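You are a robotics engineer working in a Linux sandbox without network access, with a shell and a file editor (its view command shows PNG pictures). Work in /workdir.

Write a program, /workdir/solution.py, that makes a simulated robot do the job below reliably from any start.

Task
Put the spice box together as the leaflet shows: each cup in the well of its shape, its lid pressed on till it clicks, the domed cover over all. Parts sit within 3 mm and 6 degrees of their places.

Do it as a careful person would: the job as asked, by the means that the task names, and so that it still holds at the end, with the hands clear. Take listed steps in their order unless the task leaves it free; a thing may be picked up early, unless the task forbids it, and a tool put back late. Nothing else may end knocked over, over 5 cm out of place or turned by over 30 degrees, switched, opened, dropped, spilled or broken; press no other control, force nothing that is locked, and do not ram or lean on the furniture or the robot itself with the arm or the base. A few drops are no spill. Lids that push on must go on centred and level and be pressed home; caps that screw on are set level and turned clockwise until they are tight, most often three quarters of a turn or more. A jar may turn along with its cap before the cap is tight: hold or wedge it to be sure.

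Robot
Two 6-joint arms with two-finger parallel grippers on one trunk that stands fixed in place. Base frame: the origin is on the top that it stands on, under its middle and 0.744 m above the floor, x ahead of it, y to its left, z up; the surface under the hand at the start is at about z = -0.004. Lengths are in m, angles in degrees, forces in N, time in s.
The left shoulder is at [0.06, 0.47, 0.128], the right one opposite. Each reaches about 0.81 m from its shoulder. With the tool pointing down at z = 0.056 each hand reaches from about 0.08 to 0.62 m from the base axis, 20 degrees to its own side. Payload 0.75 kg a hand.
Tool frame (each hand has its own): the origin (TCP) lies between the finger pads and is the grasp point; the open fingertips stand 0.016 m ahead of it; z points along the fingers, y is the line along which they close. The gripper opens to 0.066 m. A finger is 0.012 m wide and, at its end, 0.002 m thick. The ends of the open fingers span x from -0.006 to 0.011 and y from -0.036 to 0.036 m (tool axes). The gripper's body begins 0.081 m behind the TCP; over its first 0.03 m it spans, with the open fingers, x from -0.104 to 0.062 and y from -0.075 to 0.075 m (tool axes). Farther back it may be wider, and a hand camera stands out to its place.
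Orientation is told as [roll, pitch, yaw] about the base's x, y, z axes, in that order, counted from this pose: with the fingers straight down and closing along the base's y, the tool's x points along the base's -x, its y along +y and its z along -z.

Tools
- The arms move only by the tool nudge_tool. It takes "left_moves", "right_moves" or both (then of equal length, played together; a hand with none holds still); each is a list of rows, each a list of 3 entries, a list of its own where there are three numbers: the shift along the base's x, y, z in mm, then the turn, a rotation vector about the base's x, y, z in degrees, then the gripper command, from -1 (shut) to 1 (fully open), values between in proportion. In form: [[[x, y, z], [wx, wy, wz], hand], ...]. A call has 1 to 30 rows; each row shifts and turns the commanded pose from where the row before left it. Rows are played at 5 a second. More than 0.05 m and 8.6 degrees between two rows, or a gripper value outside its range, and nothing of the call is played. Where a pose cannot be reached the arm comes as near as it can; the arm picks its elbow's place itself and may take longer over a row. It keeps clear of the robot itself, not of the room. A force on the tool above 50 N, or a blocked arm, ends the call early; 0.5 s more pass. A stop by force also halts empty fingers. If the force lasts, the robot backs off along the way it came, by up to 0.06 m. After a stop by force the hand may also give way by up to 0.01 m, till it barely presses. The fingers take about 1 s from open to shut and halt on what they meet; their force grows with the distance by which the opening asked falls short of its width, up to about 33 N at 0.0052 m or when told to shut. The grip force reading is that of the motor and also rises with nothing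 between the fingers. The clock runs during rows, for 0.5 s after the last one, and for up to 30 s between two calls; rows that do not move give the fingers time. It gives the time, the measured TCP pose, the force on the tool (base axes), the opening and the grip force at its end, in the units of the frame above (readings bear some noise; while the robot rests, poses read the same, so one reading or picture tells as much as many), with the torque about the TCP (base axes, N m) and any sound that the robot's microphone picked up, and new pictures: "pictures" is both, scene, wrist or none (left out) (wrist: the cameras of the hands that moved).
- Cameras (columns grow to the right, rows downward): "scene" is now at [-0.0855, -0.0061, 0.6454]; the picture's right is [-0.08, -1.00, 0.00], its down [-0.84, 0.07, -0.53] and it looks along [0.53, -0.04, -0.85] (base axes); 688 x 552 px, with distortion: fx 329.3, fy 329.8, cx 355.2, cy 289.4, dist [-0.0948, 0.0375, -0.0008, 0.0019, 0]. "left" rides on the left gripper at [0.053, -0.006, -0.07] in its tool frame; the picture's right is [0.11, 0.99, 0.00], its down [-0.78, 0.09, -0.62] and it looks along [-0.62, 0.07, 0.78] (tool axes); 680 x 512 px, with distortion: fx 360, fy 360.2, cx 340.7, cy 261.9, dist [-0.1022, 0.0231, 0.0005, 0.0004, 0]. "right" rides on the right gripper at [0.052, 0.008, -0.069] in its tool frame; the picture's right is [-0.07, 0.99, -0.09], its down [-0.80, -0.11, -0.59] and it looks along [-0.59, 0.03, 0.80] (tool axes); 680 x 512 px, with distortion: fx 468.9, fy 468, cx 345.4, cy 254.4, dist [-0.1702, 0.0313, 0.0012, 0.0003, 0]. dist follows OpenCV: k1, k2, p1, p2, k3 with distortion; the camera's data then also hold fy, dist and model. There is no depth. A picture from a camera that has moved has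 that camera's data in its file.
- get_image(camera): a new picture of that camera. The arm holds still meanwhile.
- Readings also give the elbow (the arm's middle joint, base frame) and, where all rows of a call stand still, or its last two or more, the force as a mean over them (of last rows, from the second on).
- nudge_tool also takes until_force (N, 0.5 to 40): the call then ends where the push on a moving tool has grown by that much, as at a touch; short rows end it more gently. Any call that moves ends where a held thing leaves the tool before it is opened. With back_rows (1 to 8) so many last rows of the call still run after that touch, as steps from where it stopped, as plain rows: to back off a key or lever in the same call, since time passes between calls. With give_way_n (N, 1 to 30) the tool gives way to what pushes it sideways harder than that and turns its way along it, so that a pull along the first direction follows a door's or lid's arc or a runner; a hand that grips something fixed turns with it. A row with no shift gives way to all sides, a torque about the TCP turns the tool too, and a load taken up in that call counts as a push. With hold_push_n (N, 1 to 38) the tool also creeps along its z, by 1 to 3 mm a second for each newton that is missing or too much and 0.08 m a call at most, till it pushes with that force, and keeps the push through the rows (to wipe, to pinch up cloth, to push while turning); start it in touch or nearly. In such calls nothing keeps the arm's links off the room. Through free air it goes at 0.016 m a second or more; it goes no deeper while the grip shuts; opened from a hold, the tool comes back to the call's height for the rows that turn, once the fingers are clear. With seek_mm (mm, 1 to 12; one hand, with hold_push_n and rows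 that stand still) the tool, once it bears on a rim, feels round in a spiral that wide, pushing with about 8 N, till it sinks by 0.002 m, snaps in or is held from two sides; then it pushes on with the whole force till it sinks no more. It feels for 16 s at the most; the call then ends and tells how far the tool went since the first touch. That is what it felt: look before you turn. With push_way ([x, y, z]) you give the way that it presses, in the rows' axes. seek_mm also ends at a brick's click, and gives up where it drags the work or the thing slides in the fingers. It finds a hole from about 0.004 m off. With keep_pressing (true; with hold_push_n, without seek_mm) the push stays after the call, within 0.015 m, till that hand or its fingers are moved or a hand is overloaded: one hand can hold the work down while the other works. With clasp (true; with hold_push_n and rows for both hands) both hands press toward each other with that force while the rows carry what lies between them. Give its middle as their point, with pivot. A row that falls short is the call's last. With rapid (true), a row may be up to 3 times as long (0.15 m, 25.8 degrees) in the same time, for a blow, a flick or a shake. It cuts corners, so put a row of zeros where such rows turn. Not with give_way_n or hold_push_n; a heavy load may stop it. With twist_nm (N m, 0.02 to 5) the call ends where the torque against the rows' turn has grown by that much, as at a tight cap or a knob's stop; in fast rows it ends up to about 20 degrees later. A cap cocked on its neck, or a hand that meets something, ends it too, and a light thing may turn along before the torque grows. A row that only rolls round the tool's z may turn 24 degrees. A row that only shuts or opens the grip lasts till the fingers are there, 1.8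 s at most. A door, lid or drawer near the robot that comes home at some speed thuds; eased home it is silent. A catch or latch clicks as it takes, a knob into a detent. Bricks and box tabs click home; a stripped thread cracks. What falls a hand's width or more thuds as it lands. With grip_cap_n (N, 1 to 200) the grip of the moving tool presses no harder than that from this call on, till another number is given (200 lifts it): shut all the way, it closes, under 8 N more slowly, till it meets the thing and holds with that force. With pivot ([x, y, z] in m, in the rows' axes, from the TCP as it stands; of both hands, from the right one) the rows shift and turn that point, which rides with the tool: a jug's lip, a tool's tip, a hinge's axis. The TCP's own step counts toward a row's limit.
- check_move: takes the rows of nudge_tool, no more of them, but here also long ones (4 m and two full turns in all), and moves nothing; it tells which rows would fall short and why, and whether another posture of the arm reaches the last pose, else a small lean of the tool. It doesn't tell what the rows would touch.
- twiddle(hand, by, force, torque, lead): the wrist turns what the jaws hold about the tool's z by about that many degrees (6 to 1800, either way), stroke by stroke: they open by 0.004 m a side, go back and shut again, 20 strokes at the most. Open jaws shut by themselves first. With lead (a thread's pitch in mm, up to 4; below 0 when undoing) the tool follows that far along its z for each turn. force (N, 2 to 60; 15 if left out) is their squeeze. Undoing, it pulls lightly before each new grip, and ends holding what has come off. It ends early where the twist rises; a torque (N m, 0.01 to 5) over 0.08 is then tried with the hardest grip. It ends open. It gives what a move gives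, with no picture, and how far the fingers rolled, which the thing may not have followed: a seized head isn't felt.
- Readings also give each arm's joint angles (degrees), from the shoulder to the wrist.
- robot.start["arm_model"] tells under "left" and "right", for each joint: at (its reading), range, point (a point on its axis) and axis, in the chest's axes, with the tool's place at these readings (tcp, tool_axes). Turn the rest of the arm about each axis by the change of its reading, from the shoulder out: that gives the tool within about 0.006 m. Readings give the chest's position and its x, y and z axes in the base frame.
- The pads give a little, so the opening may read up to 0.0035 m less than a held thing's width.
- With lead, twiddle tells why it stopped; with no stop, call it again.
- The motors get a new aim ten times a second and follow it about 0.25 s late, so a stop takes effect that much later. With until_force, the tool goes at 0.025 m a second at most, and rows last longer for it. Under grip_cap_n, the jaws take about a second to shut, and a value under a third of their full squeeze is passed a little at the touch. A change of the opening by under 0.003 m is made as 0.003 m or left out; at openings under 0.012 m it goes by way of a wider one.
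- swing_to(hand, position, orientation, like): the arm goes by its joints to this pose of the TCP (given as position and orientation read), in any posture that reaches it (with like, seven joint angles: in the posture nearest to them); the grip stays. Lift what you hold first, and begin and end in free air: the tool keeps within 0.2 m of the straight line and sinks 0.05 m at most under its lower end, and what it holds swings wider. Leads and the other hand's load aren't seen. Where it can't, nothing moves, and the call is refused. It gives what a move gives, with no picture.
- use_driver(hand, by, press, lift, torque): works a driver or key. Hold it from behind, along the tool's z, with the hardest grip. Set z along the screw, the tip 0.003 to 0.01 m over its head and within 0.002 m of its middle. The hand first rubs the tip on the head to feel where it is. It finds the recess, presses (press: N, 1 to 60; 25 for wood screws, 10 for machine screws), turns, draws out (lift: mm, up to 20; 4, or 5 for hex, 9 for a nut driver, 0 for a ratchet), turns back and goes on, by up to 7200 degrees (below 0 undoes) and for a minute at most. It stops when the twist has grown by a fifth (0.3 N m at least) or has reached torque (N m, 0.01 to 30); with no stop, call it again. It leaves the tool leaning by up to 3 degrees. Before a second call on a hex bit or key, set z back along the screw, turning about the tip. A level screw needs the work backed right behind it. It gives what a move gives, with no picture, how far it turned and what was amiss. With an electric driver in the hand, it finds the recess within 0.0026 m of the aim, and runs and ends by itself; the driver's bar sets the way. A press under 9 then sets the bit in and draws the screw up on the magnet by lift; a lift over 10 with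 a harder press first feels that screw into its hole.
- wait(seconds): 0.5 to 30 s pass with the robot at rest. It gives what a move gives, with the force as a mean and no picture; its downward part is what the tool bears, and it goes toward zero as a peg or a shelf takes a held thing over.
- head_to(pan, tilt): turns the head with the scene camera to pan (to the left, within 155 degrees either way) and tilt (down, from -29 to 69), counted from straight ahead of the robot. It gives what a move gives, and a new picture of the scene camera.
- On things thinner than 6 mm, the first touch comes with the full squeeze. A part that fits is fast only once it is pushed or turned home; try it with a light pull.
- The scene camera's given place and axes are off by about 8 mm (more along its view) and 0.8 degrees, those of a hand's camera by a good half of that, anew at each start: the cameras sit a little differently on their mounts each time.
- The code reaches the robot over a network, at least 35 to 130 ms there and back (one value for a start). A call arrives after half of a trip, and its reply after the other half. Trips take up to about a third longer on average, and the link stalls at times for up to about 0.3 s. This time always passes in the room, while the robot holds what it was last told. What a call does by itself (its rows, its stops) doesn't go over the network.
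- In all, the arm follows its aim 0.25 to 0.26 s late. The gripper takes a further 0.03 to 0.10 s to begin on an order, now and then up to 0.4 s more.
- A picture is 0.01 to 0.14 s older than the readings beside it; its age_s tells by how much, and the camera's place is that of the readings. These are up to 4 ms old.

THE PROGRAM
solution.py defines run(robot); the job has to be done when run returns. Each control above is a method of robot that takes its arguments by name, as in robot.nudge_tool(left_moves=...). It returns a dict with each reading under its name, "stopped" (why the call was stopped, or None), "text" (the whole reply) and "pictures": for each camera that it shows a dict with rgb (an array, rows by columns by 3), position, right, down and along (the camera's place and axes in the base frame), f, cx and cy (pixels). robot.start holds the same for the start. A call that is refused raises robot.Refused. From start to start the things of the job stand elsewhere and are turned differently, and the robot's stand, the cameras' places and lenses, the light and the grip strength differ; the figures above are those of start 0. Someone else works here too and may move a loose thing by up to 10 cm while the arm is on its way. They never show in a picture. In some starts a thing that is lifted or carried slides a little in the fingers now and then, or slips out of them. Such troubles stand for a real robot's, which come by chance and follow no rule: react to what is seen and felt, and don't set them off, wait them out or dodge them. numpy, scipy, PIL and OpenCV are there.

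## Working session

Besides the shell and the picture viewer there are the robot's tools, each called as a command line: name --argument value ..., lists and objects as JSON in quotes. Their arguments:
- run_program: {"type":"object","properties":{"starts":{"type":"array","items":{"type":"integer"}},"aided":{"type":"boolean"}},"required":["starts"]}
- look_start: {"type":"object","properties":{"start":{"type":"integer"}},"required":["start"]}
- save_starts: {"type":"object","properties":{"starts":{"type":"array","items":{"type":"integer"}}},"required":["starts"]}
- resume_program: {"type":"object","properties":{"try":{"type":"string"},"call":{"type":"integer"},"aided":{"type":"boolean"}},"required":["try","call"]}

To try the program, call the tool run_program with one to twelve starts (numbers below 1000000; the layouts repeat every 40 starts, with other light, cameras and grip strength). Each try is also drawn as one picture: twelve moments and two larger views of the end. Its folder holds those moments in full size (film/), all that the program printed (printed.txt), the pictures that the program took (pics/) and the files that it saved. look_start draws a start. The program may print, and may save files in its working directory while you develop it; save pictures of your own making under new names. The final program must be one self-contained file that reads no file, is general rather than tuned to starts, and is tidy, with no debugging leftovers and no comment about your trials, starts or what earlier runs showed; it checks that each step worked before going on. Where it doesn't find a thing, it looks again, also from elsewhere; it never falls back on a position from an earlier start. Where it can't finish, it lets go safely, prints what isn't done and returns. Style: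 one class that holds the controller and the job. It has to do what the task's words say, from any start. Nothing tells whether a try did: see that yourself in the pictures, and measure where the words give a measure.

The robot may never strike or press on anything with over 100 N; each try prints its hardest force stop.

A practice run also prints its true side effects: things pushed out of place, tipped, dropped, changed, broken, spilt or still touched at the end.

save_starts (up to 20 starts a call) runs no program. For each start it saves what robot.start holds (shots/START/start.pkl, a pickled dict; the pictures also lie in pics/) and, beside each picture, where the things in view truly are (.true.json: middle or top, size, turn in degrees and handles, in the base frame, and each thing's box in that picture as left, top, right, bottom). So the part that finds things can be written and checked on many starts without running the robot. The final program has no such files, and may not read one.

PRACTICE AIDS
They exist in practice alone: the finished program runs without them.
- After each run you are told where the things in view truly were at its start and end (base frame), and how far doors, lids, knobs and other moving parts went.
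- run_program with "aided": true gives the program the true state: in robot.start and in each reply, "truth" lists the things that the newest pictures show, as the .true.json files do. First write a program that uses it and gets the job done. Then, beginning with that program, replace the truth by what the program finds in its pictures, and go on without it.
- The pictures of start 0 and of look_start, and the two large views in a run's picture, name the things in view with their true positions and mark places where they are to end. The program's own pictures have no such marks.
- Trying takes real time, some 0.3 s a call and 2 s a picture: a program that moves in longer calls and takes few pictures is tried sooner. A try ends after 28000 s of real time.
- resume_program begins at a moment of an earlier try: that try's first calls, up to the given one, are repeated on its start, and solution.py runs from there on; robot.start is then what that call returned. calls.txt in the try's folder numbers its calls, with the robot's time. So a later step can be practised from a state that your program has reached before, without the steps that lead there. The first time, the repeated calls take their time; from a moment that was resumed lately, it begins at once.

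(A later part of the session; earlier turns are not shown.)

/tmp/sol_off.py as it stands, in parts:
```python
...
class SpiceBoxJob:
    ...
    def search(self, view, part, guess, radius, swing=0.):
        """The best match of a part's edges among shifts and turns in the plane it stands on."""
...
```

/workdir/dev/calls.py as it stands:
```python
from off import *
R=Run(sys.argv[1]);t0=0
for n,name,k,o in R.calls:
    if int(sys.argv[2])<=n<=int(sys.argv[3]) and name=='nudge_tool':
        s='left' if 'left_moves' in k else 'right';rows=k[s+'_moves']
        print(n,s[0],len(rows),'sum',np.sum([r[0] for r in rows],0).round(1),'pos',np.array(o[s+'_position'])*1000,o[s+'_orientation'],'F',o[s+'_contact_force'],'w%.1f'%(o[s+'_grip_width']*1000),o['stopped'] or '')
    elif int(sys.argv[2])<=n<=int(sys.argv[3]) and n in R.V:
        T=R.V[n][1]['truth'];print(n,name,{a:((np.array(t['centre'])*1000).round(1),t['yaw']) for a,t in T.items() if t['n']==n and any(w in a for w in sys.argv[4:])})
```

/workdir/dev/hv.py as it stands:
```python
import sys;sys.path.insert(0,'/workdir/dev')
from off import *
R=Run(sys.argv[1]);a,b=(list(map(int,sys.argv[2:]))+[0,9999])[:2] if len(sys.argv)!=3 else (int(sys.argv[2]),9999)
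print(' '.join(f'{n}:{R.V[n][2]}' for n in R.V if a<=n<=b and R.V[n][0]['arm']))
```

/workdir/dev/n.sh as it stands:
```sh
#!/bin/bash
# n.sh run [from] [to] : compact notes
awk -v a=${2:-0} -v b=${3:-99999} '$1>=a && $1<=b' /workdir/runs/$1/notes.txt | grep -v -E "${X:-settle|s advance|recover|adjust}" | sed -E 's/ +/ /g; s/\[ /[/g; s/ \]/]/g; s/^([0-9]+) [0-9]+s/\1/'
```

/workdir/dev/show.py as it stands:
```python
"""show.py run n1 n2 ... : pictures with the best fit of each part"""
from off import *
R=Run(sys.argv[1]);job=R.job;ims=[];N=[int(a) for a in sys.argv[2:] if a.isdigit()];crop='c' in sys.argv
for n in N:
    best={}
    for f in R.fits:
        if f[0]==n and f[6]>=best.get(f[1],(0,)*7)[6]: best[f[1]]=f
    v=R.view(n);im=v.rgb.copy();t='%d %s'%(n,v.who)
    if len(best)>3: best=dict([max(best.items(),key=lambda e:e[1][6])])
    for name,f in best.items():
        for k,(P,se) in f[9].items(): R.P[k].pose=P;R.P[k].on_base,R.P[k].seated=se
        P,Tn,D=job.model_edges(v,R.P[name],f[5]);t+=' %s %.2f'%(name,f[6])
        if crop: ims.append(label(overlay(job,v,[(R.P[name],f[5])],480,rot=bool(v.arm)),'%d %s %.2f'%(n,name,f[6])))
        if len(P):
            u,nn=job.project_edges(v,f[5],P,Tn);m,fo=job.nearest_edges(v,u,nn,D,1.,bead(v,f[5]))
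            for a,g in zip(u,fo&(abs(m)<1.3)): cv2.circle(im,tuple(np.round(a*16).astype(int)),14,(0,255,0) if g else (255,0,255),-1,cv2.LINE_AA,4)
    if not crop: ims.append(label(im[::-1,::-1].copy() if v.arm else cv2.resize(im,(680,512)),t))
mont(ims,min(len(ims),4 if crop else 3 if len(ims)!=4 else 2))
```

run_program --starts '[60,61,62,63,64,65,66,67,68,69,25,29]'

```text
start 60: the program ran to its end; ended at 816 s after 612 calls; force stops 0; side effects: none; picture: runs/031_start60/film.png
truly, at the start (base frame, m): spice box base middle [0.251, 0.176, 0.007], turned 84.0 degrees; round spice cup middle [-0.006, 0.278, 0.016], turned 29.0 degrees; square spice cup middle [0.427, 0.253, 0.016], turned -160.0 degrees; hexagonal spice cup middle [0.28, 0.057, 0.016], turned 8.0 degrees; oval spice cup middle [0.082, 0.262, 0.016], turned -147.0 degrees; domed cover middle [0.303, -0.222, 0.046], turned -101.0 degrees; round copper lid middle [0.058, -0.283, 0.008], turned 40.0 degrees; square copper lid middle [0.317, -0.014, 0.008], turned 35.0 degrees; hexagonal copper lid middle [0.378, -0.014, 0.008], turned -69.0 degrees; oval copper lid middle [0.263, 0.524, 0.008], turned -29.0 degrees; leaflet middle [0.574, -0.015, 0.137], turned -99.0 degrees
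truly, at the end (base frame, m): spice box base middle [0.251, 0.175, 0.007], turned 84.0 degrees; domed cover middle [0.251, 0.175, 0.055], turned -62.0 degrees
Trouble: the square cup is not where it was
The spice box is put together.

start 61: the program ran to its end; ended at 742 s after 544 calls; force stops 0; side effects: none; picture: runs/031_start61/film.png
truly, at the start (base frame, m): spice box base middle [0.342, 0.011, 0.005], turned -45.0 degrees; round spice cup middle [0.145, 0.079, 0.015], turned 164.0 degrees; square spice cup middle [0.399, 0.197, 0.015], turned 157.0 degrees; hexagonal spice cup middle [0.499, -0.061, 0.015], turned 178.0 degrees; oval spice cup middle [0.433, 0.125, 0.015], turned -165.0 degrees; domed cover middle [0.377, -0.342, 0.046], turned 85.0 degrees; round copper lid middle [0.203, -0.206, 0.007], turned 103.0 degrees; square copper lid middle [0.299, -0.188, 0.007], turned 161.0 degrees; hexagonal copper lid middle [0.207, -0.421, 0.007], turned 173.0 degrees; oval copper lid middle [0.084, 0.012, 0.007], turned -95.0 degrees; leaflet middle [0.643, -0.174, 0.127], turned -97.0 degrees
truly, at the end (base frame, m): spice box base middle [0.343, 0.011, 0.005], turned -45.0 degrees; round spice cup middle [0.343, 0.057, 0.019], turned -167.0 degrees; square spice cup middle [0.388, 0.011, 0.019], turned -135.0 degrees; hexagonal spice cup middle [0.296, 0.011, 0.019], turned -45.0 degrees; oval spice cup middle [0.342, -0.035, 0.019], turned 180.0 degrees; domed cover middle [0.342, 0.01, 0.055], turned 131.0 degrees
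The spice box is put together.

start 62: the program ran to its end; ended at 774 s after 597 calls; force stops 0; side effects: none; picture: runs/031_start62/film.png
truly, at the start (base frame, m): spice box base middle [0.333, -0.015, 0.005], turned -111.0 degrees; round spice cup middle [0.316, 0.333, 0.014], turned 72.0 degrees; square spice cup middle [0.349, 0.415, 0.014], turned -97.0 degrees; hexagonal spice cup middle [0.248, 0.26, 0.014], turned -146.0 degrees; oval spice cup middle [0.351, 0.182, 0.014], turned 177.0 degrees; domed cover middle [0.318, -0.34, 0.047], turned 170.0 degrees; round copper lid middle [0.041, -0.105, 0.007], turned -50.0 degrees; square copper lid middle [0.443, -0.133, 0.007], turned 178.0 degrees; hexagonal copper lid middle [0.491, 0.165, 0.007], turned -121.0 degrees; oval copper lid middle [0.236, -0.134, 0.007], turned -127.0 degrees; leaflet middle [0.639, 0.024, 0.138], turned -96.0 degrees
truly, at the end (base frame, m): spice box base middle [0.333, -0.014, 0.005], turned -111.0 degrees; round spice cup middle [0.377, 0.005, 0.019], turned 35.0 degrees; square spice cup middle [0.352, -0.057, 0.019], turned 69.0 degrees; hexagonal spice cup middle [0.315, 0.029, 0.019], turned -170.0 degrees; oval spice cup middle [0.291, -0.032, 0.019], turned 114.0 degrees; domed cover middle [0.334, -0.013, 0.055], turned 150.0 degrees; round copper lid middle [0.377, 0.005, 0.043], turned 142.0 degrees; square copper lid middle [0.352, -0.057, 0.043], turned 160.0 degrees; hexagonal copper lid middle [0.315, 0.029, 0.043], turned 10.0 degrees; oval copper lid middle [0.291, -0.032, 0.043], turned -67.0 degrees
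Trouble: the hexagonal cup is not quite home
The spice box is put together.

start 63: the program ran to its end; ended at 680 s after 536 calls; force stops 0; side effects: none; picture: runs/031_start63/film.png
truly, at the start (base frame, m): spice box base middle [0.273, 0.023, -0.001], turned -85.0 degrees; round spice cup middle [0.415, 0.361, 0.009], turned -77.0 degrees; square spice cup middle [0.397, 0.109, 0.009], turned 152.0 degrees; hexagonal spice cup middle [0.2, 0.257, 0.009], turned 29.0 degrees; oval spice cup middle [0.353, 0.274, 0.009], turned -56.0 degrees; domed cover middle [0.232, -0.209, 0.04], turned -87.0 degrees; round copper lid middle [0.224, 0.399, 0.001], turned 122.0 degrees; square copper lid middle [0.098, 0.043, 0.001], turned -94.0 degrees; hexagonal copper lid middle [0.442, 0.008, 0.001], turned -35.0 degrees; oval copper lid middle [0.163, 0.2, 0.001], turned 158.0 degrees; leaflet middle [0.593, -0.056, 0.129], turned -85.0 degrees
truly, at the end (base frame, m): spice box base middle [0.273, 0.022, -0.001], turned -85.0 degrees; round spice cup middle [0.303, 0.057, 0.013], turned -117.0 degrees; square spice cup middle [0.309, -0.007, 0.013], turned -175.0 degrees; hexagonal spice cup middle [0.239, 0.052, 0.013], turned 35.0 degrees; oval spice cup middle [0.244, -0.013, 0.013], turned -40.0 degrees; domed cover middle [0.274, 0.021, 0.049], turned -172.0 degrees; round copper lid middle [0.303, 0.057, 0.037], turned 61.0 degrees; square copper lid middle [0.309, -0.007, 0.037], turned -85.0 degrees; hexagonal copper lid middle [0.239, 0.052, 0.037], turned 94.0 degrees; oval copper lid middle [0.244, -0.013, 0.037], turned 140.0 degrees
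The spice box is put together.

start 64: the program ran to its end; ended at 841 s after 626 calls; force stops 0; side effects: none; picture: runs/031_start64/film.png
truly, at the start (base frame, m): spice box base middle [0.378, -0.15, 0.004], turned -86.0 degrees; round spice cup middle [0.294, 0.114, 0.013], turned 118.0 degrees; square spice cup middle [0.381, 0.275, 0.013], turned 162.0 degrees; hexagonal spice cup middle [0.173, 0.288, 0.013], turned 132.0 degrees; oval spice cup middle [0.373, 0.085, 0.013], turned 143.0 degrees; domed cover middle [0.404, -0.351, 0.043], turned 105.0 degrees; round copper lid middle [0.195, -0.144, 0.005], turned 97.0 degrees; square copper lid middle [0.193, 0.163, 0.005], turned -78.0 degrees; hexagonal copper lid middle [0.173, -0.034, 0.005], turned 116.0 degrees; oval copper lid middle [0.317, -0.481, 0.005], turned 143.0 degrees; leaflet middle [0.605, 0.014, 0.125], turned -100.0 degrees
truly, at the end (base frame, m): spice box base middle [0.378, -0.15, 0.004], turned -86.0 degrees; round spice cup middle [0.408, -0.116, 0.017], turned 18.0 degrees; square spice cup middle [0.412, -0.179, 0.017], turned -176.0 degrees; hexagonal spice cup middle [0.345, -0.12, 0.017], turned 94.0 degrees; oval spice cup middle [0.349, -0.185, 0.018], turned -42.0 degrees; domed cover middle [0.378, -0.15, 0.052], turned 138.0 degrees; round copper lid middle [0.408, -0.116, 0.04], turned 150.0 degrees; hexagonal copper lid middle [0.345, -0.12, 0.04], turned 93.0 degrees
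The spice box is put together.

start 65: the program ran to its end; ended at 681 s after 529 calls; force stops 0; side effects: none; picture: runs/031_start65/film.png
truly, at the start (base frame, m): spice box base middle [0.168, -0.055, -0.001], turned -102.0 degrees; round spice cup middle [0.218, 0.306, 0.009], turned -98.0 degrees; square spice cup middle [0.418, 0.003, 0.009], turned 100.0 degrees; hexagonal spice cup middle [0.479, 0.174, 0.009], turned -107.0 degrees; oval spice cup middle [0.246, 0.22, 0.009], turned 158.0 degrees; domed cover middle [0.228, -0.307, 0.041], turned -94.0 degrees; round copper lid middle [0.287, 0.334, 0.001], turned -170.0 degrees; square copper lid middle [0.187, -0.505, 0.001], turned 150.0 degrees; hexagonal copper lid middle [0.38, -0.2, 0.001], turned -85.0 degrees; oval copper lid middle [0.078, -0.254, 0.001], turned 50.0 degrees; leaflet middle [0.559, -0.167, 0.116], turned -99.0 degrees
truly, at the end (base frame, m): spice box base middle [0.168, -0.056, -0.001], turned -102.0 degrees; round spice cup middle [0.208, -0.03, 0.013], turned -124.0 degrees; square spice cup middle [0.193, -0.095, 0.013], turned 77.0 degrees; hexagonal spice cup middle [0.143, -0.016, 0.013], turned 138.0 degrees; oval spice cup middle [0.129, -0.081, 0.013], turned 123.0 degrees; domed cover middle [0.168, -0.056, 0.049], turned -76.0 degrees; round copper lid middle [0.208, -0.03, 0.037], turned 148.0 degrees; square copper lid middle [0.193, -0.095, 0.037], turned 168.0 degrees; hexagonal copper lid middle [0.143, -0.016, 0.037], turned -102.0 degrees
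Trouble: the cover is not where it was
The spice box is put together.

start 66: the program ran to its end; ended at 772 s after 611 calls; force stops 0; side effects: none; picture: runs/031_start66/film.png
truly, at the start (base frame, m): spice box base middle [0.323, 0.102, 0.004], turned -24.0 degrees; round spice cup middle [0.147, 0.263, 0.013], turned 149.0 degrees; square spice cup middle [0.389, 0.267, 0.013], turned 122.0 degrees; hexagonal spice cup middle [0.255, 0.389, 0.013], turned -93.0 degrees; oval spice cup middle [0.187, 0.073, 0.013], turned -31.0 degrees; domed cover middle [0.363, -0.157, 0.043], turned -98.0 degrees; round copper lid middle [0.226, -0.316, 0.005], turned -89.0 degrees; square copper lid middle [0.072, -0.251, 0.005], turned 4.0 degrees; hexagonal copper lid middle [0.15, -0.138, 0.005], turned 61.0 degrees; oval copper lid middle [0.231, 0.261, 0.005], turned 173.0 degrees; leaflet middle [0.59, 0.088, 0.136], turned -92.0 degrees
truly, at the end (base frame, m): spice box base middle [0.323, 0.101, 0.004], turned -24.0 degrees; domed cover middle [0.323, 0.102, 0.052], turned -46.0 degrees
The spice box is put together.

start 67: the program ran to its end; ended at 705 s after 571 calls; force stops 0; side effects: none; picture: runs/031_start67/film.png
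truly, at the start (base frame, m): spice box base middle [0.223, 0.131, 0.005], turned -37.0 degrees; round spice cup middle [0.381, 0.249, 0.014], turned 154.0 degrees; square spice cup middle [0.048, 0.247, 0.014], turned -20.0 degrees; hexagonal spice cup middle [0.233, 0.387, 0.014], turned -98.0 degrees; oval spice cup middle [0.267, 0.449, 0.014], turned 177.0 degrees; domed cover middle [0.413, -0.161, 0.046], turned -172.0 degrees; round copper lid middle [0.161, -0.159, 0.007], turned 47.0 degrees; square copper lid middle [0.391, 0.089, 0.007], turned -10.0 degrees; hexagonal copper lid middle [0.217, -0.044, 0.007], turned 8.0 degrees; oval copper lid middle [0.387, 0.323, 0.007], turned -104.0 degrees; leaflet middle [0.596, 0.256, 0.126], turned -82.0 degrees
truly, at the end (base frame, m): spice box base middle [0.224, 0.13, 0.005], turned -37.0 degrees; domed cover middle [0.223, 0.131, 0.054], turned -120.0 degrees; leaflet middle [0.596, 0.256, 0.126], turned -82.0 degrees
The spice box is put together.

start 68: the program ran to its end; ended at 922 s after 698 calls; force stops 0; side effects: none; picture: runs/031_start68/film.png
truly, at the start (base frame, m): spice box base middle [0.424, 0.071, 0.006], turned -30.0 degrees; round spice cup middle [0.459, 0.222, 0.016], turned 28.0 degrees; square spice cup middle [0.127, 0.052, 0.016], turned 0.0 degrees; hexagonal spice cup middle [0.355, 0.251, 0.016], turned -136.0 degrees; oval spice cup middle [0.187, 0.128, 0.016], turned 26.0 degrees; domed cover middle [0.568, -0.267, 0.047], turned 76.0 degrees; round copper lid middle [0.122, 0.276, 0.008], turned 155.0 degrees; square copper lid middle [0.484, -0.119, 0.008], turned -57.0 degrees; hexagonal copper lid middle [0.277, -0.241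, 0.008], turned -91.0 degrees; oval copper lid middle [0.353, -0.287, 0.008], turned -30.0 degrees; leaflet middle [0.657, 0.115, 0.134], turned -85.0 degrees
truly, at the end (base frame, m): spice box base middle [0.424, 0.072, 0.006], turned -30.0 degrees; domed cover middle [0.424, 0.073, 0.056], turned 91.0 degrees
Trouble: the oval cup is not quite home
The spice box is put together.

start 69: the program ran to its end; ended at 791 s after 573 calls; force stops 0; side effects: none; picture: runs/031_start69/film.png
truly, at the start (base frame, m): spice box base middle [0.219, 0.019, 0.003], turned -5.0 degrees; round spice cup middle [0.372, 0.045, 0.013], turned 160.0 degrees; square spice cup middle [0.284, 0.257, 0.013], turned -25.0 degrees; hexagonal spice cup middle [0.378, -0.062, 0.013], turned -158.0 degrees; oval spice cup middle [0.123, 0.269, 0.013], turned 157.0 degrees; domed cover middle [0.235, -0.258, 0.046], turned 127.0 degrees; round copper lid middle [0.093, -0.344, 0.005], turned 71.0 degrees; square copper lid middle [0.413, 0.144, 0.005], turned 26.0 degrees; hexagonal copper lid middle [0.025, -0.282, 0.005], turned -15.0 degrees; oval copper lid middle [0.026, 0.127, 0.005], turned -12.0 degrees; leaflet middle [0.548, -0.039, 0.132], turned -99.0 degrees
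truly, at the end (base frame, m): spice box base middle [0.219, 0.019, 0.003], turned -5.0 degrees; round spice cup middle [0.188, 0.056, 0.018], turned -160.0 degrees; square spice cup middle [0.256, 0.049, 0.018], turned -95.0 degrees; hexagonal spice cup middle [0.181, -0.011, 0.018], turned -126.0 degrees; oval spice cup middle [0.249, -0.018, 0.018], turned 40.0 degrees; domed cover middle [0.219, 0.02, 0.054], turned 149.0 degrees; round copper lid middle [0.188, 0.056, 0.042], turned -56.0 degrees; square copper lid middle [0.256, 0.049, 0.042], turned -94.0 degrees; hexagonal copper lid middle [0.181, -0.011, 0.042], turned -67.0 degrees; oval copper lid middle [0.249, -0.019, 0.042], turned 41.0 degrees
The spice box is put together.

start 25: the program ran to its end; ended at 1167 s after 928 calls; force stops 1, the hardest at 50 N; side effects: none; picture: runs/031_start25/film.png
truly, at the start (base frame, m): spice box base middle [0.168, -0.055, -0.001], turned -102.0 degrees; round spice cup middle [0.218, 0.306, 0.009], turned -98.0 degrees; square spice cup middle [0.418, 0.003, 0.009], turned 100.0 degrees; hexagonal spice cup middle [0.479, 0.174, 0.009], turned -107.0 degrees; oval spice cup middle [0.246, 0.22, 0.009], turned 158.0 degrees; domed cover middle [0.228, -0.307, 0.041], turned -94.0 degrees; round copper lid middle [0.287, 0.334, 0.001], turned -170.0 degrees; square copper lid middle [0.187, -0.505, 0.001], turned 150.0 degrees; hexagonal copper lid middle [0.38, -0.2, 0.001], turned -85.0 degrees; oval copper lid middle [0.078, -0.254, 0.001], turned 50.0 degrees; leaflet middle [0.559, -0.167, 0.116], turned -99.0 degrees
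truly, at the end (base frame, m): spice box base middle [0.168, -0.054, -0.001], turned -102.0 degrees; round spice cup middle [0.205, -0.025, 0.02], turned -149.0 degrees; square spice cup middle [0.194, -0.092, 0.013], turned 78.0 degrees; hexagonal spice cup middle [0.479, 0.174, 0.009], turned -107.0 degrees; oval spice cup middle [0.246, 0.22, 0.009], turned 158.0 degrees; domed cover middle [0.228, -0.307, 0.041], turned -94.0 degrees; round copper lid middle [0.287, 0.334, 0.001], turned -170.0 degrees; square copper lid middle [0.187, -0.505, 0.001], turned 150.0 degrees; hexagonal copper lid middle [0.38, -0.2, 0.001], turned -85.0 degrees; oval copper lid middle [0.078, -0.254, 0.001], turned 50.0 degrees
Trouble: the round cup has not stayed in its place
Trouble: the round cup is not where it was
Trouble: the round cup is not to be found
Trouble: the round cup is not to be found
Trouble: the round cup is not to be found
Trouble: the round cup is not to be found
Trouble: the round cup is not to be found
Trouble: the round cup is not to be found
Not in place: round cup, oval cup, hexagonal cup, square lid, round lid, oval lid, hexagonal lid, cover

start 29: the program ran to its end; ended at 747 s after 559 calls; force stops 0; side effects: none; picture: runs/031_start29/film.png
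truly, at the start (base frame, m): spice box base middle [0.219, 0.019, 0.003], turned -5.0 degrees; round spice cup middle [0.372, 0.045, 0.013], turned 160.0 degrees; square spice cup middle [0.284, 0.257, 0.013], turned -25.0 degrees; hexagonal spice cup middle [0.378, -0.062, 0.013], turned -158.0 degrees; oval spice cup middle [0.123, 0.269, 0.013], turned 157.0 degrees; domed cover middle [0.235, -0.258, 0.046], turned 127.0 degrees; round copper lid middle [0.093, -0.344, 0.005], turned 71.0 degrees; square copper lid middle [0.413, 0.144, 0.005], turned 26.0 degrees; hexagonal copper lid middle [0.025, -0.282, 0.005], turned -15.0 degrees; oval copper lid middle [0.026, 0.127, 0.005], turned -12.0 degrees; leaflet middle [0.548, -0.039, 0.132], turned -99.0 degrees
truly, at the end (base frame, m): spice box base middle [0.219, 0.019, 0.003], turned -5.0 degrees; round spice cup middle [0.188, 0.056, 0.018], turned -156.0 degrees; square spice cup middle [0.256, 0.049, 0.018], turned -95.0 degrees; hexagonal spice cup middle [0.182, -0.012, 0.018], turned -125.0 degrees; oval spice cup middle [0.249, -0.018, 0.018], turned 39.0 degrees; domed cover middle [0.219, 0.019, 0.054], turned 151.0 degrees; round copper lid middle [0.188, 0.056, 0.042], turned -56.0 degrees; square copper lid middle [0.256, 0.049, 0.042], turned 175.0 degrees; oval copper lid middle [0.249, -0.018, 0.042], turned 38.0 degrees
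The spice box is put together.
```

```bash
cd /workdir/dev; ./n.sh 031_start25 130 300 | awk '/advance round cup/{f=1} f' | cut -c1-150 | head -70; python3 hv.py 031_start25 180 300
```

```text
181:take 185:put_in 189:put_in 195:put_in 207:look_over 222:look_over 233:take 246:look_at 249:look_at 252:look_at 255:look_at 258:look_at 264:look_at 267:look_at 270:look_at 275:look_at 278:look_at 281:look_at 284:look_at 289:look_at 292:look_at 295:look_at 298:look_at
```

```bash
cd /workdir/dev; ./n.sh 031_start25 165 246 | cut -c1-150 | head -70; python3 show.py 031_start25 195 207 222 233 246 249
```

```text
168 PLAN round cup left e0.2 lean-0 final [214.9 306.6] [202.9 -28.5] 1.0s
172 track round cup q0.94/164 [-0.1 0.2 -0.3] [0. -0. -0.] z1.3
175 track round cup q0.90/155 [0.3 -0.1 -0.2] [0. -0. -0.] z1.2
181 held 3 q0.86/136 [1.1 0.6 0.2] [-0.2 -0.2 -0.] pinch [4.4 0.5 10.2] w39.4
185 held 3 q0.89/138 [-0.2 0.1 -0.5] [0. 0. 0.] pinch [4.5 0.3 10.7] w39.4
185 track base q0.76/108 [-0.2 -0.1 0.2] [-0. 0. 0.2] z0.2
189 held 3 q0.91/143 [0.1 0.1 0.2] [0.1 0.1 0.] pinch [4.6 0.4 10.5] w39.4
189 track base q0.88/156 [0. -0.1 0.] [-0. 0. -0.1] z0.3
192 press 6.0 0 [0.1 0.9 5.2] F [0.4 -0.3 5.1]
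193 press 11 [-0.2 1. -0.2] F [-0.4 4. 9.5]
195 held 3 q0.90/111 [0. 0. 0.2] [-0.2 -0. 0.] pinch [4.7 0.4 10.3] w39.4
195 seat put_in q0.89 [1.1 -0.1 0.2]
204 PLAN round cup left e0.3 lean-0 final [202.4 -27.4] [202.6 -28.5] 1.1s
206 press_cup left round cup
207 track base q0.91/200 [0.1 0.3 0.2] [0.1 0.1 -0.] z0.4
207 seat look_over q0.95 [0.8 -0.2 0.1]
211 press 8 [1. -0.1 6.2] F [-1.6 6.4 13.4]
212 press 12 [0.8 -0.4 6.3] F [1.7 -3.3 9.8]
213 press 16 [0.8 -0.3 6.1] F [1.1 -4. 21.2]
214 press 20 [0.8 -0.3 6.1] F [2.9 -7.2 25.6]
215 press 24 [0.9 -0.5 6.] F [-2.3 8.8 22.7]
216 press 28 [0.9 -0.5 6.] F [-0.8 2.9 28.2]
217 TEXT ['stopped in row 6 (left hand): the force on the tool passed its limit at 50 N (the readings are from after the stop); the commanded pose is 
222 track base q0.87/214 [-0.5 1.2 0.1] [0.1 0.2 0.4] z0.5
222 seat look_over q0.58 [8.2 1.6 3.8]
222 !! advance the round cup has not stayed in its place
229 PLAN round cup left e0.1 lean-0 final [196. -21.2] [202. -26.8] 1.3s
233 track round cup q0.51/72 [0.9 1.5 2.3] [-0.1 -0.1 0.] z9.5
233 !! advance the round cup is not where it was
243 look_around round cup
```

View /tmp/m.png

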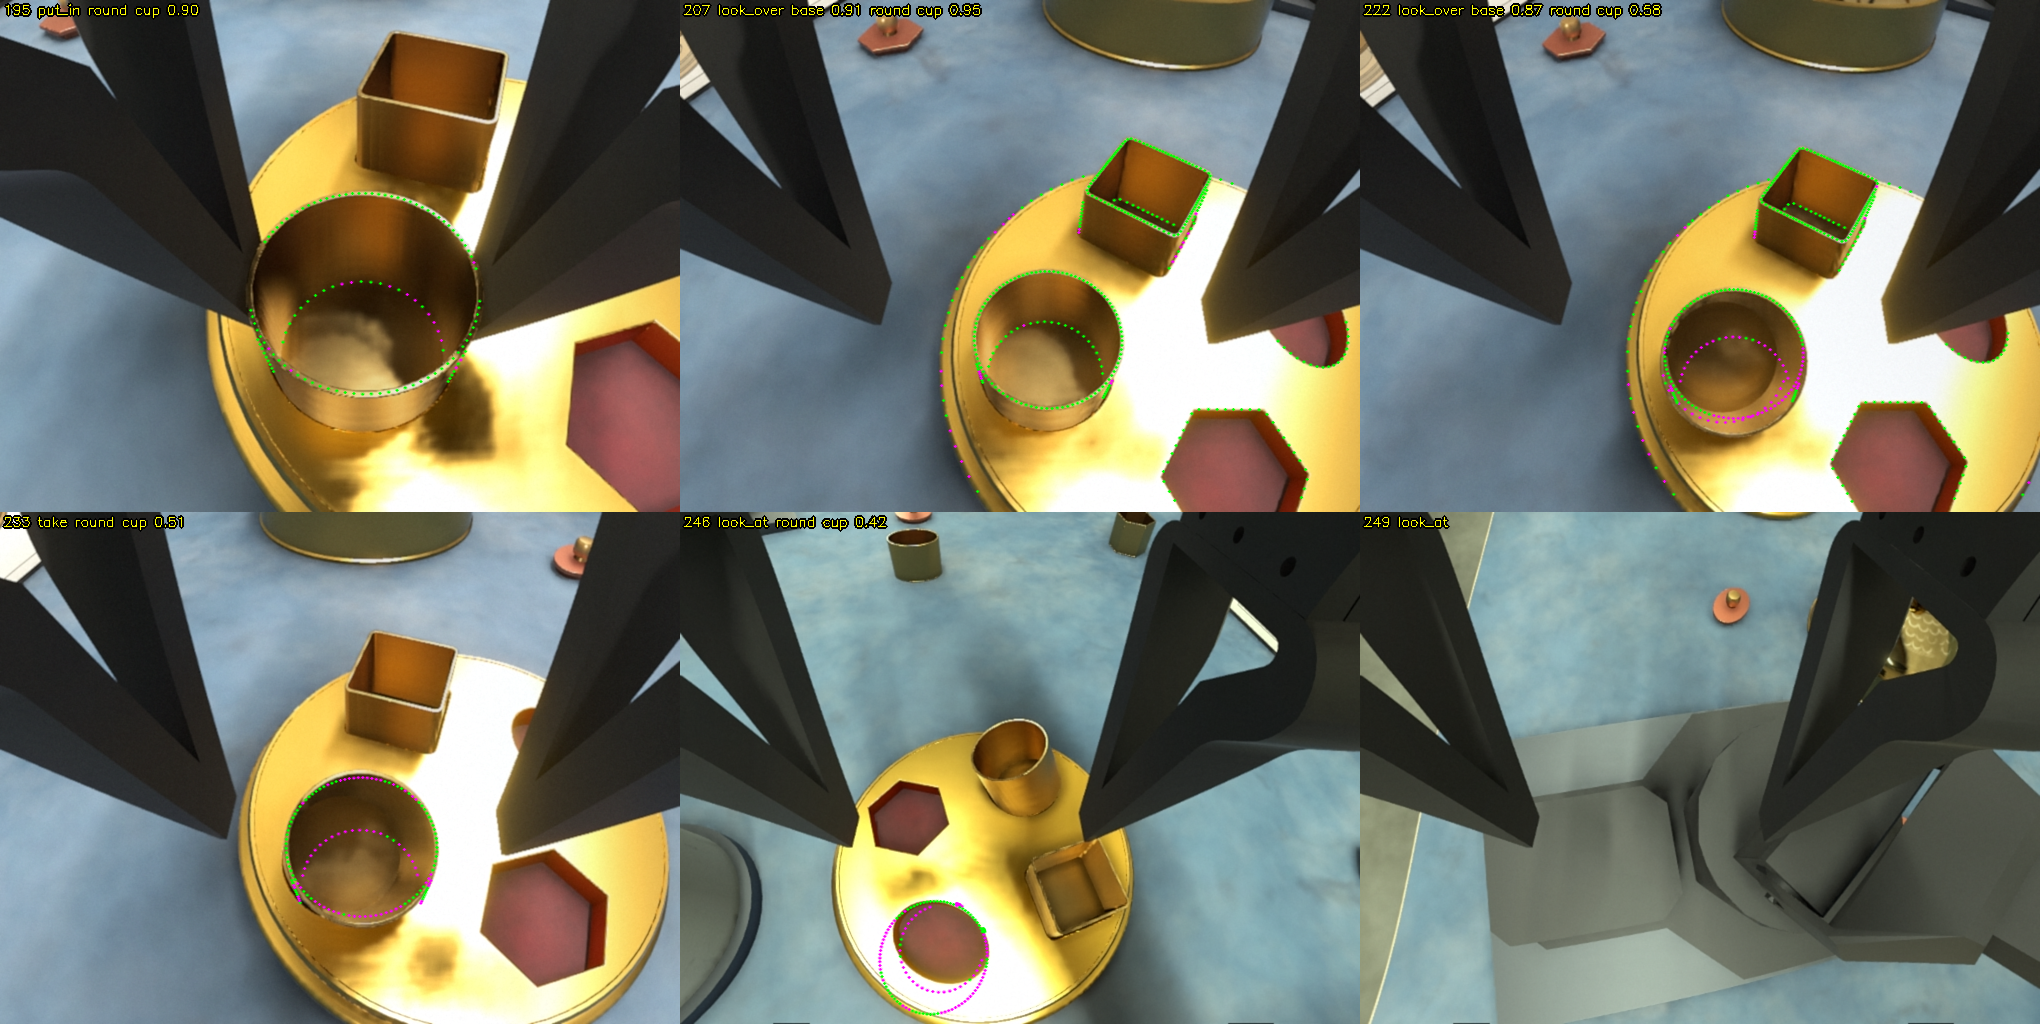

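```bash
cd /workdir/dev; python3 calls.py 031_start25 208 221 | cut -c1-220; grep -h "217 " ../runs/031_start25/notes.txt | head -2; python3 - <<'E'
import re,glob,numpy as np
for f in sorted(glob.glob('/workdir/runs/0[23][01-9]_*/notes.txt')):
    if f.split('/')[-2][:3] not in('025','026','031'): continue
    L=open(f).read().split('\n');out=[];cur=None
    for l in L:
        if 'press_cup ' in l and '!!' not in l: cur=[l.split()[4][:3]];out.append(cur);np_=0
        elif cur is not None and 'seat look_over' in l:
            v=[float(x) for x in re.search(r'\[(.*?)\]',l)[1].split()];
            if len(cur)>1: cur.append('n%d'%np_)
            cur.append('%.1f'%v[1] if len(cur)==1 else '%.1f/%.0f'%(v[1],v[2]))
            if len(cur)>2: cur=None
        elif cur is not None and ' press ' in l: np_+=1
        elif cur is not None and 'stopped in' in l: np_+=100
    print(f.split('/')[-2],' | '.join(' '.join(c) for c in out))
E
```

```text
208 l 3 sum [0. 0. 0.] pos [204.5 -26.2  71.4] [0.3, 0.1, -71.1] F [0.3, -3.9, 3.7] w27.0 
209 l 6 sum [  4.  -13.3 -20.2] pos [207.4 -35.4  48.1] [0.3, 0.2, -71.1] F [-4.6, 14.5, -0.9] w27.0 
210 l 4 sum [ -1.2   3.7 -13.4] pos [208.2 -35.6  45. ] [0.4, 0.2, -71.1] F [-1.8, 5.0, 7.7] w27.0 
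211 l 6 sum [-4.   1.5 -6.4] pos [208.3 -35.7  44.7] [0.6, 0.3, -71.1] F [-1.6, 6.4, 13.4] w27.0 
212 l 6 sum [-3.4 -1.   7.6] pos [208.1 -35.7  44.8] [0.5, 0.0, -71.2] F [1.7, -3.3, 9.8] w27.3 
213 l 6 sum [  0.2   4.3 -17.5] pos [208.2 -35.8  44.6] [0.5, 0.2, -71.1] F [1.1, -4.0, 21.2] w27.3 
214 l 6 sum [-0.7  1.7 -4.9] pos [208.2 -35.8  44.6] [0.5, 0.2, -71.2] F [2.9, -7.2, 25.6] w27.3 
215 l 6 sum [-0.6  1.8 -4.7] pos [208.2 -35.9  44.5] [0.5, 0.1, -71.2] F [-2.3, 8.8, 22.7] w27.0 
216 l 6 sum [-0.9  2.  -4.8] pos [208.2 -35.9  44.5] [0.5, 0.1, -71.2] F [-0.8, 2.9, 28.2] w27.0 
217 l 6 sum [-0.5  1.9 -4.6] pos [209.6 -35.9  43.3] [0.8, 0.1, -71.1] F [-0.2, -1.4, 1.7] w27.0 stopped in row 6 (left hand): the force on the tool passed its limit at 50 N (the readings are from after the stop); the co
218 l 3 sum [0. 0. 0.] pos [211.7 -35.1  43.2] [1.0, 0.0, -71.0] F [0.1, -1.9, 1.9] w22.0 
219 l 7 sum [ 0.7 -1.  33.7] pos [207.  -35.8  65.1] [0.7, 0.5, -71.3] F [-1.0, -0.5, -5.8] w22.0 
220 l 4 sum [-4.8 14.  13.1] pos [203.6 -24.   84.2] [0.8, 0.9, -71.3] F [0.7, -5.4, -2.2] w22.0 
221 l 3 sum [0. 0. 0.] pos [203.1 -22.4  84.3] [0.8, 1.4, -71.3] F [0.2, 0.3, -3.9] w66.0 
217 286s   TEXT ['stopped in row 6 (left hand): the force on the tool passed its limit at 50 N (the readings are from after the stop); the commanded pose is now the measured one']
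025_start120 squ 3.2 n12 0.2/0 | rou -1.2 n11 -1.3/1 | ova 5.1 n10 0.0/1 | hex -0.0 n11 -0.4/1
025_start13 squ 4.8 n13 0.7/3 | rou 6.3 n14 -0.0/0 | ova 6.2 n110 0.6/2 | hex 4.1 n10 -0.0/2
025_start81 squ 7.9 n14 1.2/1 | rou 7.7 n12 0.3/0 | ova 8.3 n13 0.6/1 | hex 2.6 n11 0.2/1
025_start82 squ 0.9 n12 0.6/0 | rou 1.2 n10 0.0/1 | ova 1.1 n11 0.2/1 | hex -0.0 n11 -0.2/0
025_start83 squ 1.9 n10 0.1/1 | rou 1.9 n11 0.7/1 | ova 1.5 n8 -0.1/2 | hex 3.8 n11 -0.0/0
025_start84 squ 8.2 n13 0.8/2 | rou 7.2 n13 1.5/4 | rou 1.1 n11 0.2/0 | ova 7.6 n12 0.3/0 | hex 7.0 n13 -0.4/1
025_start85 squ 8.0 n12 -0.2/2 | rou 4.7 n10 0.5/0 | ova 7.7 n12 0.2/2 | hex 6.8 n14 -0.5/1
025_start86 squ 7.8 n14 0.3/1 | rou 6.8 n13 0.4/1 | ova 6.9 n12 0.1/1 | hex 7.1 n12 0.3/1
025_start87 squ 5.8 n13 0.4/0 | rou 6.5 n12 -0.2/1 | ova 4.7 n10 -0.0/0 | hex 6.6 n15 -0.3/0
025_start88 squ 5.4 n13 -0.2/0 | rou 6.2 n13 -0.7/0 | ova 6.3 n15 -0.7/1 | hex 7.8 n14 -0.8/0
025_start89 squ 6.1 n12 0.4/1 | rou 7.0 n13 -0.2/1 | ova 6.1 n12 -1.3/1 | hex 6.5 n13 -0.0/0
025_start95 squ 6.4 n113 0.8/1 | rou 5.4 n10 0.8/0 | ova 4.0 n11 -0.6/1 | hex 3.0 n10 0.9/1
026_start20 squ 1.2 n10 -0.7/2 | rou 0.8 n7 -0.2/1 | ova 0.4 n10 -0.7/2 | hex 0.6 n8 0.7/1
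026_start21 squ 4.0 n11 -0.4/0 | rou 2.0 n12 -0.1/0 | ova 5.5 n11 0.6/1 | hex 1.8 n10 0.1/0
026_start22 squ 8.1 n13 0.4/1 | rou 8.1 n14 1.5/2 | ova 8.7 n13 0.3/2 | hex 7.7 n17 0.3/0
026_start23 squ 1.3 n10 0.6/1 | rou 5.0 n10 -0.0/1 | ova 2.9 n11 -0.7/1 | hex 5.9 n13 -0.1/1
026_start24 squ 2.3 n11 0.6/0 | rou 7.1 n11 0.1/0 | ova 7.7 n11 1.5/3 | hex 7.1 n13 -0.0/0
026_start25 squ 0.3 n11 -0.1/0 | rou -0.2 n10 -0.2/0 | ova -0.4 n12 -0.8/0 | hex -0.6 n10 -0.6/0
026_start26 squ 1.5 n11 0.5/0 | rou 1.6 n9 -0.0/0 | ova 0.8 n13 0.5/1 | hex 2.5 n10 0.3/0
026_start27 squ 4.0 n10 0.5/1 | rou 3.7 n10 -0.3/0 | ova 1.9 n9 0.6/1 | hex 0.0 n10 -0.7/1
026_start28 squ 4.7 n14 -0.1/1 | rou 6.7 | rou 5.3 n12 0.2/1 | ova 3.8 n11 0.1/2 | hex 5.0 n12 -0.6/0
026_start29 squ 8.2 n12 0.6/1
026_start86 squ 7.1 n14 0.8/4 | squ 1.3 n10 0.6/2 | rou 6.5 n12 0.2/1 | ova 6.2 n12 -0.3/1 | hex 6.7 n12 -0.3/1
031_start25 squ 0.5 n14 0.0/0 | rou -0.2 n106 1.6/4
031_start29 squ 7.5 n15 0.2/1 | rou 7.5 n14 -0.1/1 | ova 8.7 n12 0.3/1 | hex 6.8 n13 -0.5/0
031_start60 squ 2.3 n7 1.4/1 | rou 1.5 n9 0.2/0 | ova 6.1 n10 0.8/1 | hex 1.7 n11 -0.3/1
031_start61 squ 0.8 n11 0.6/0 | rou 1.7 n10 0.3/0 | ova 3.2 n9 0.1/1 | hex 2.2 n11 0.1/1
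031_start62 squ 7.8 n13 -0.2/1 | rou 7.0 n12 -0.6/1 | ova 6.6 n12 -0.9/2 | hex 6.7 n15 -0.4/4 | hex 0.9 n9 0.2/1
031_start63 squ 1.2 n11 1.1/0 | rou 0.3 n10 0.1/1 | ova 0.1 n10 0.3/1 | hex 0.3 n9 0.5/1
031_start64 squ 6.4 n13 -0.0/1 | rou 6.5 n11 0.1/0 | ova 6.9 n12 0.5/1 | hex 4.8 n13 0.7/2
031_start65 squ 0.9 n10 0.8/0 | rou -0.3 n10 -0.4/0 | ova 0.4 n10 -1.5/1 | hex -0.0 n12 0.0/0
031_start66 squ 0.6 n10 0.4/1 | rou 3.2 n11 0.4/0 | ova 2.6 n12 1.5/3 | hex 1.0 n11 -0.1/1
031_start67 squ 5.1 n10 0.1/0 | rou 4.3 n11 -0.2/0 | ova 7.4 n13 0.7/2 | hex 4.5 n12 0.3/0
031_start68 squ 5.8 n12 1.3/2 | rou 5.2 n13 0.6/1 | ova 7.1 n11 3.0/7 | ova 2.2 n12 -0.1/2 | hex 4.6 n13 -0.1/1
031_start69 squ 7.6 n14 0.2/1 | rou 7.7 n12 0.3/1 | ova 7.7 n14 -0.1/1 | hex 7.2 n13 -0.5/1
```

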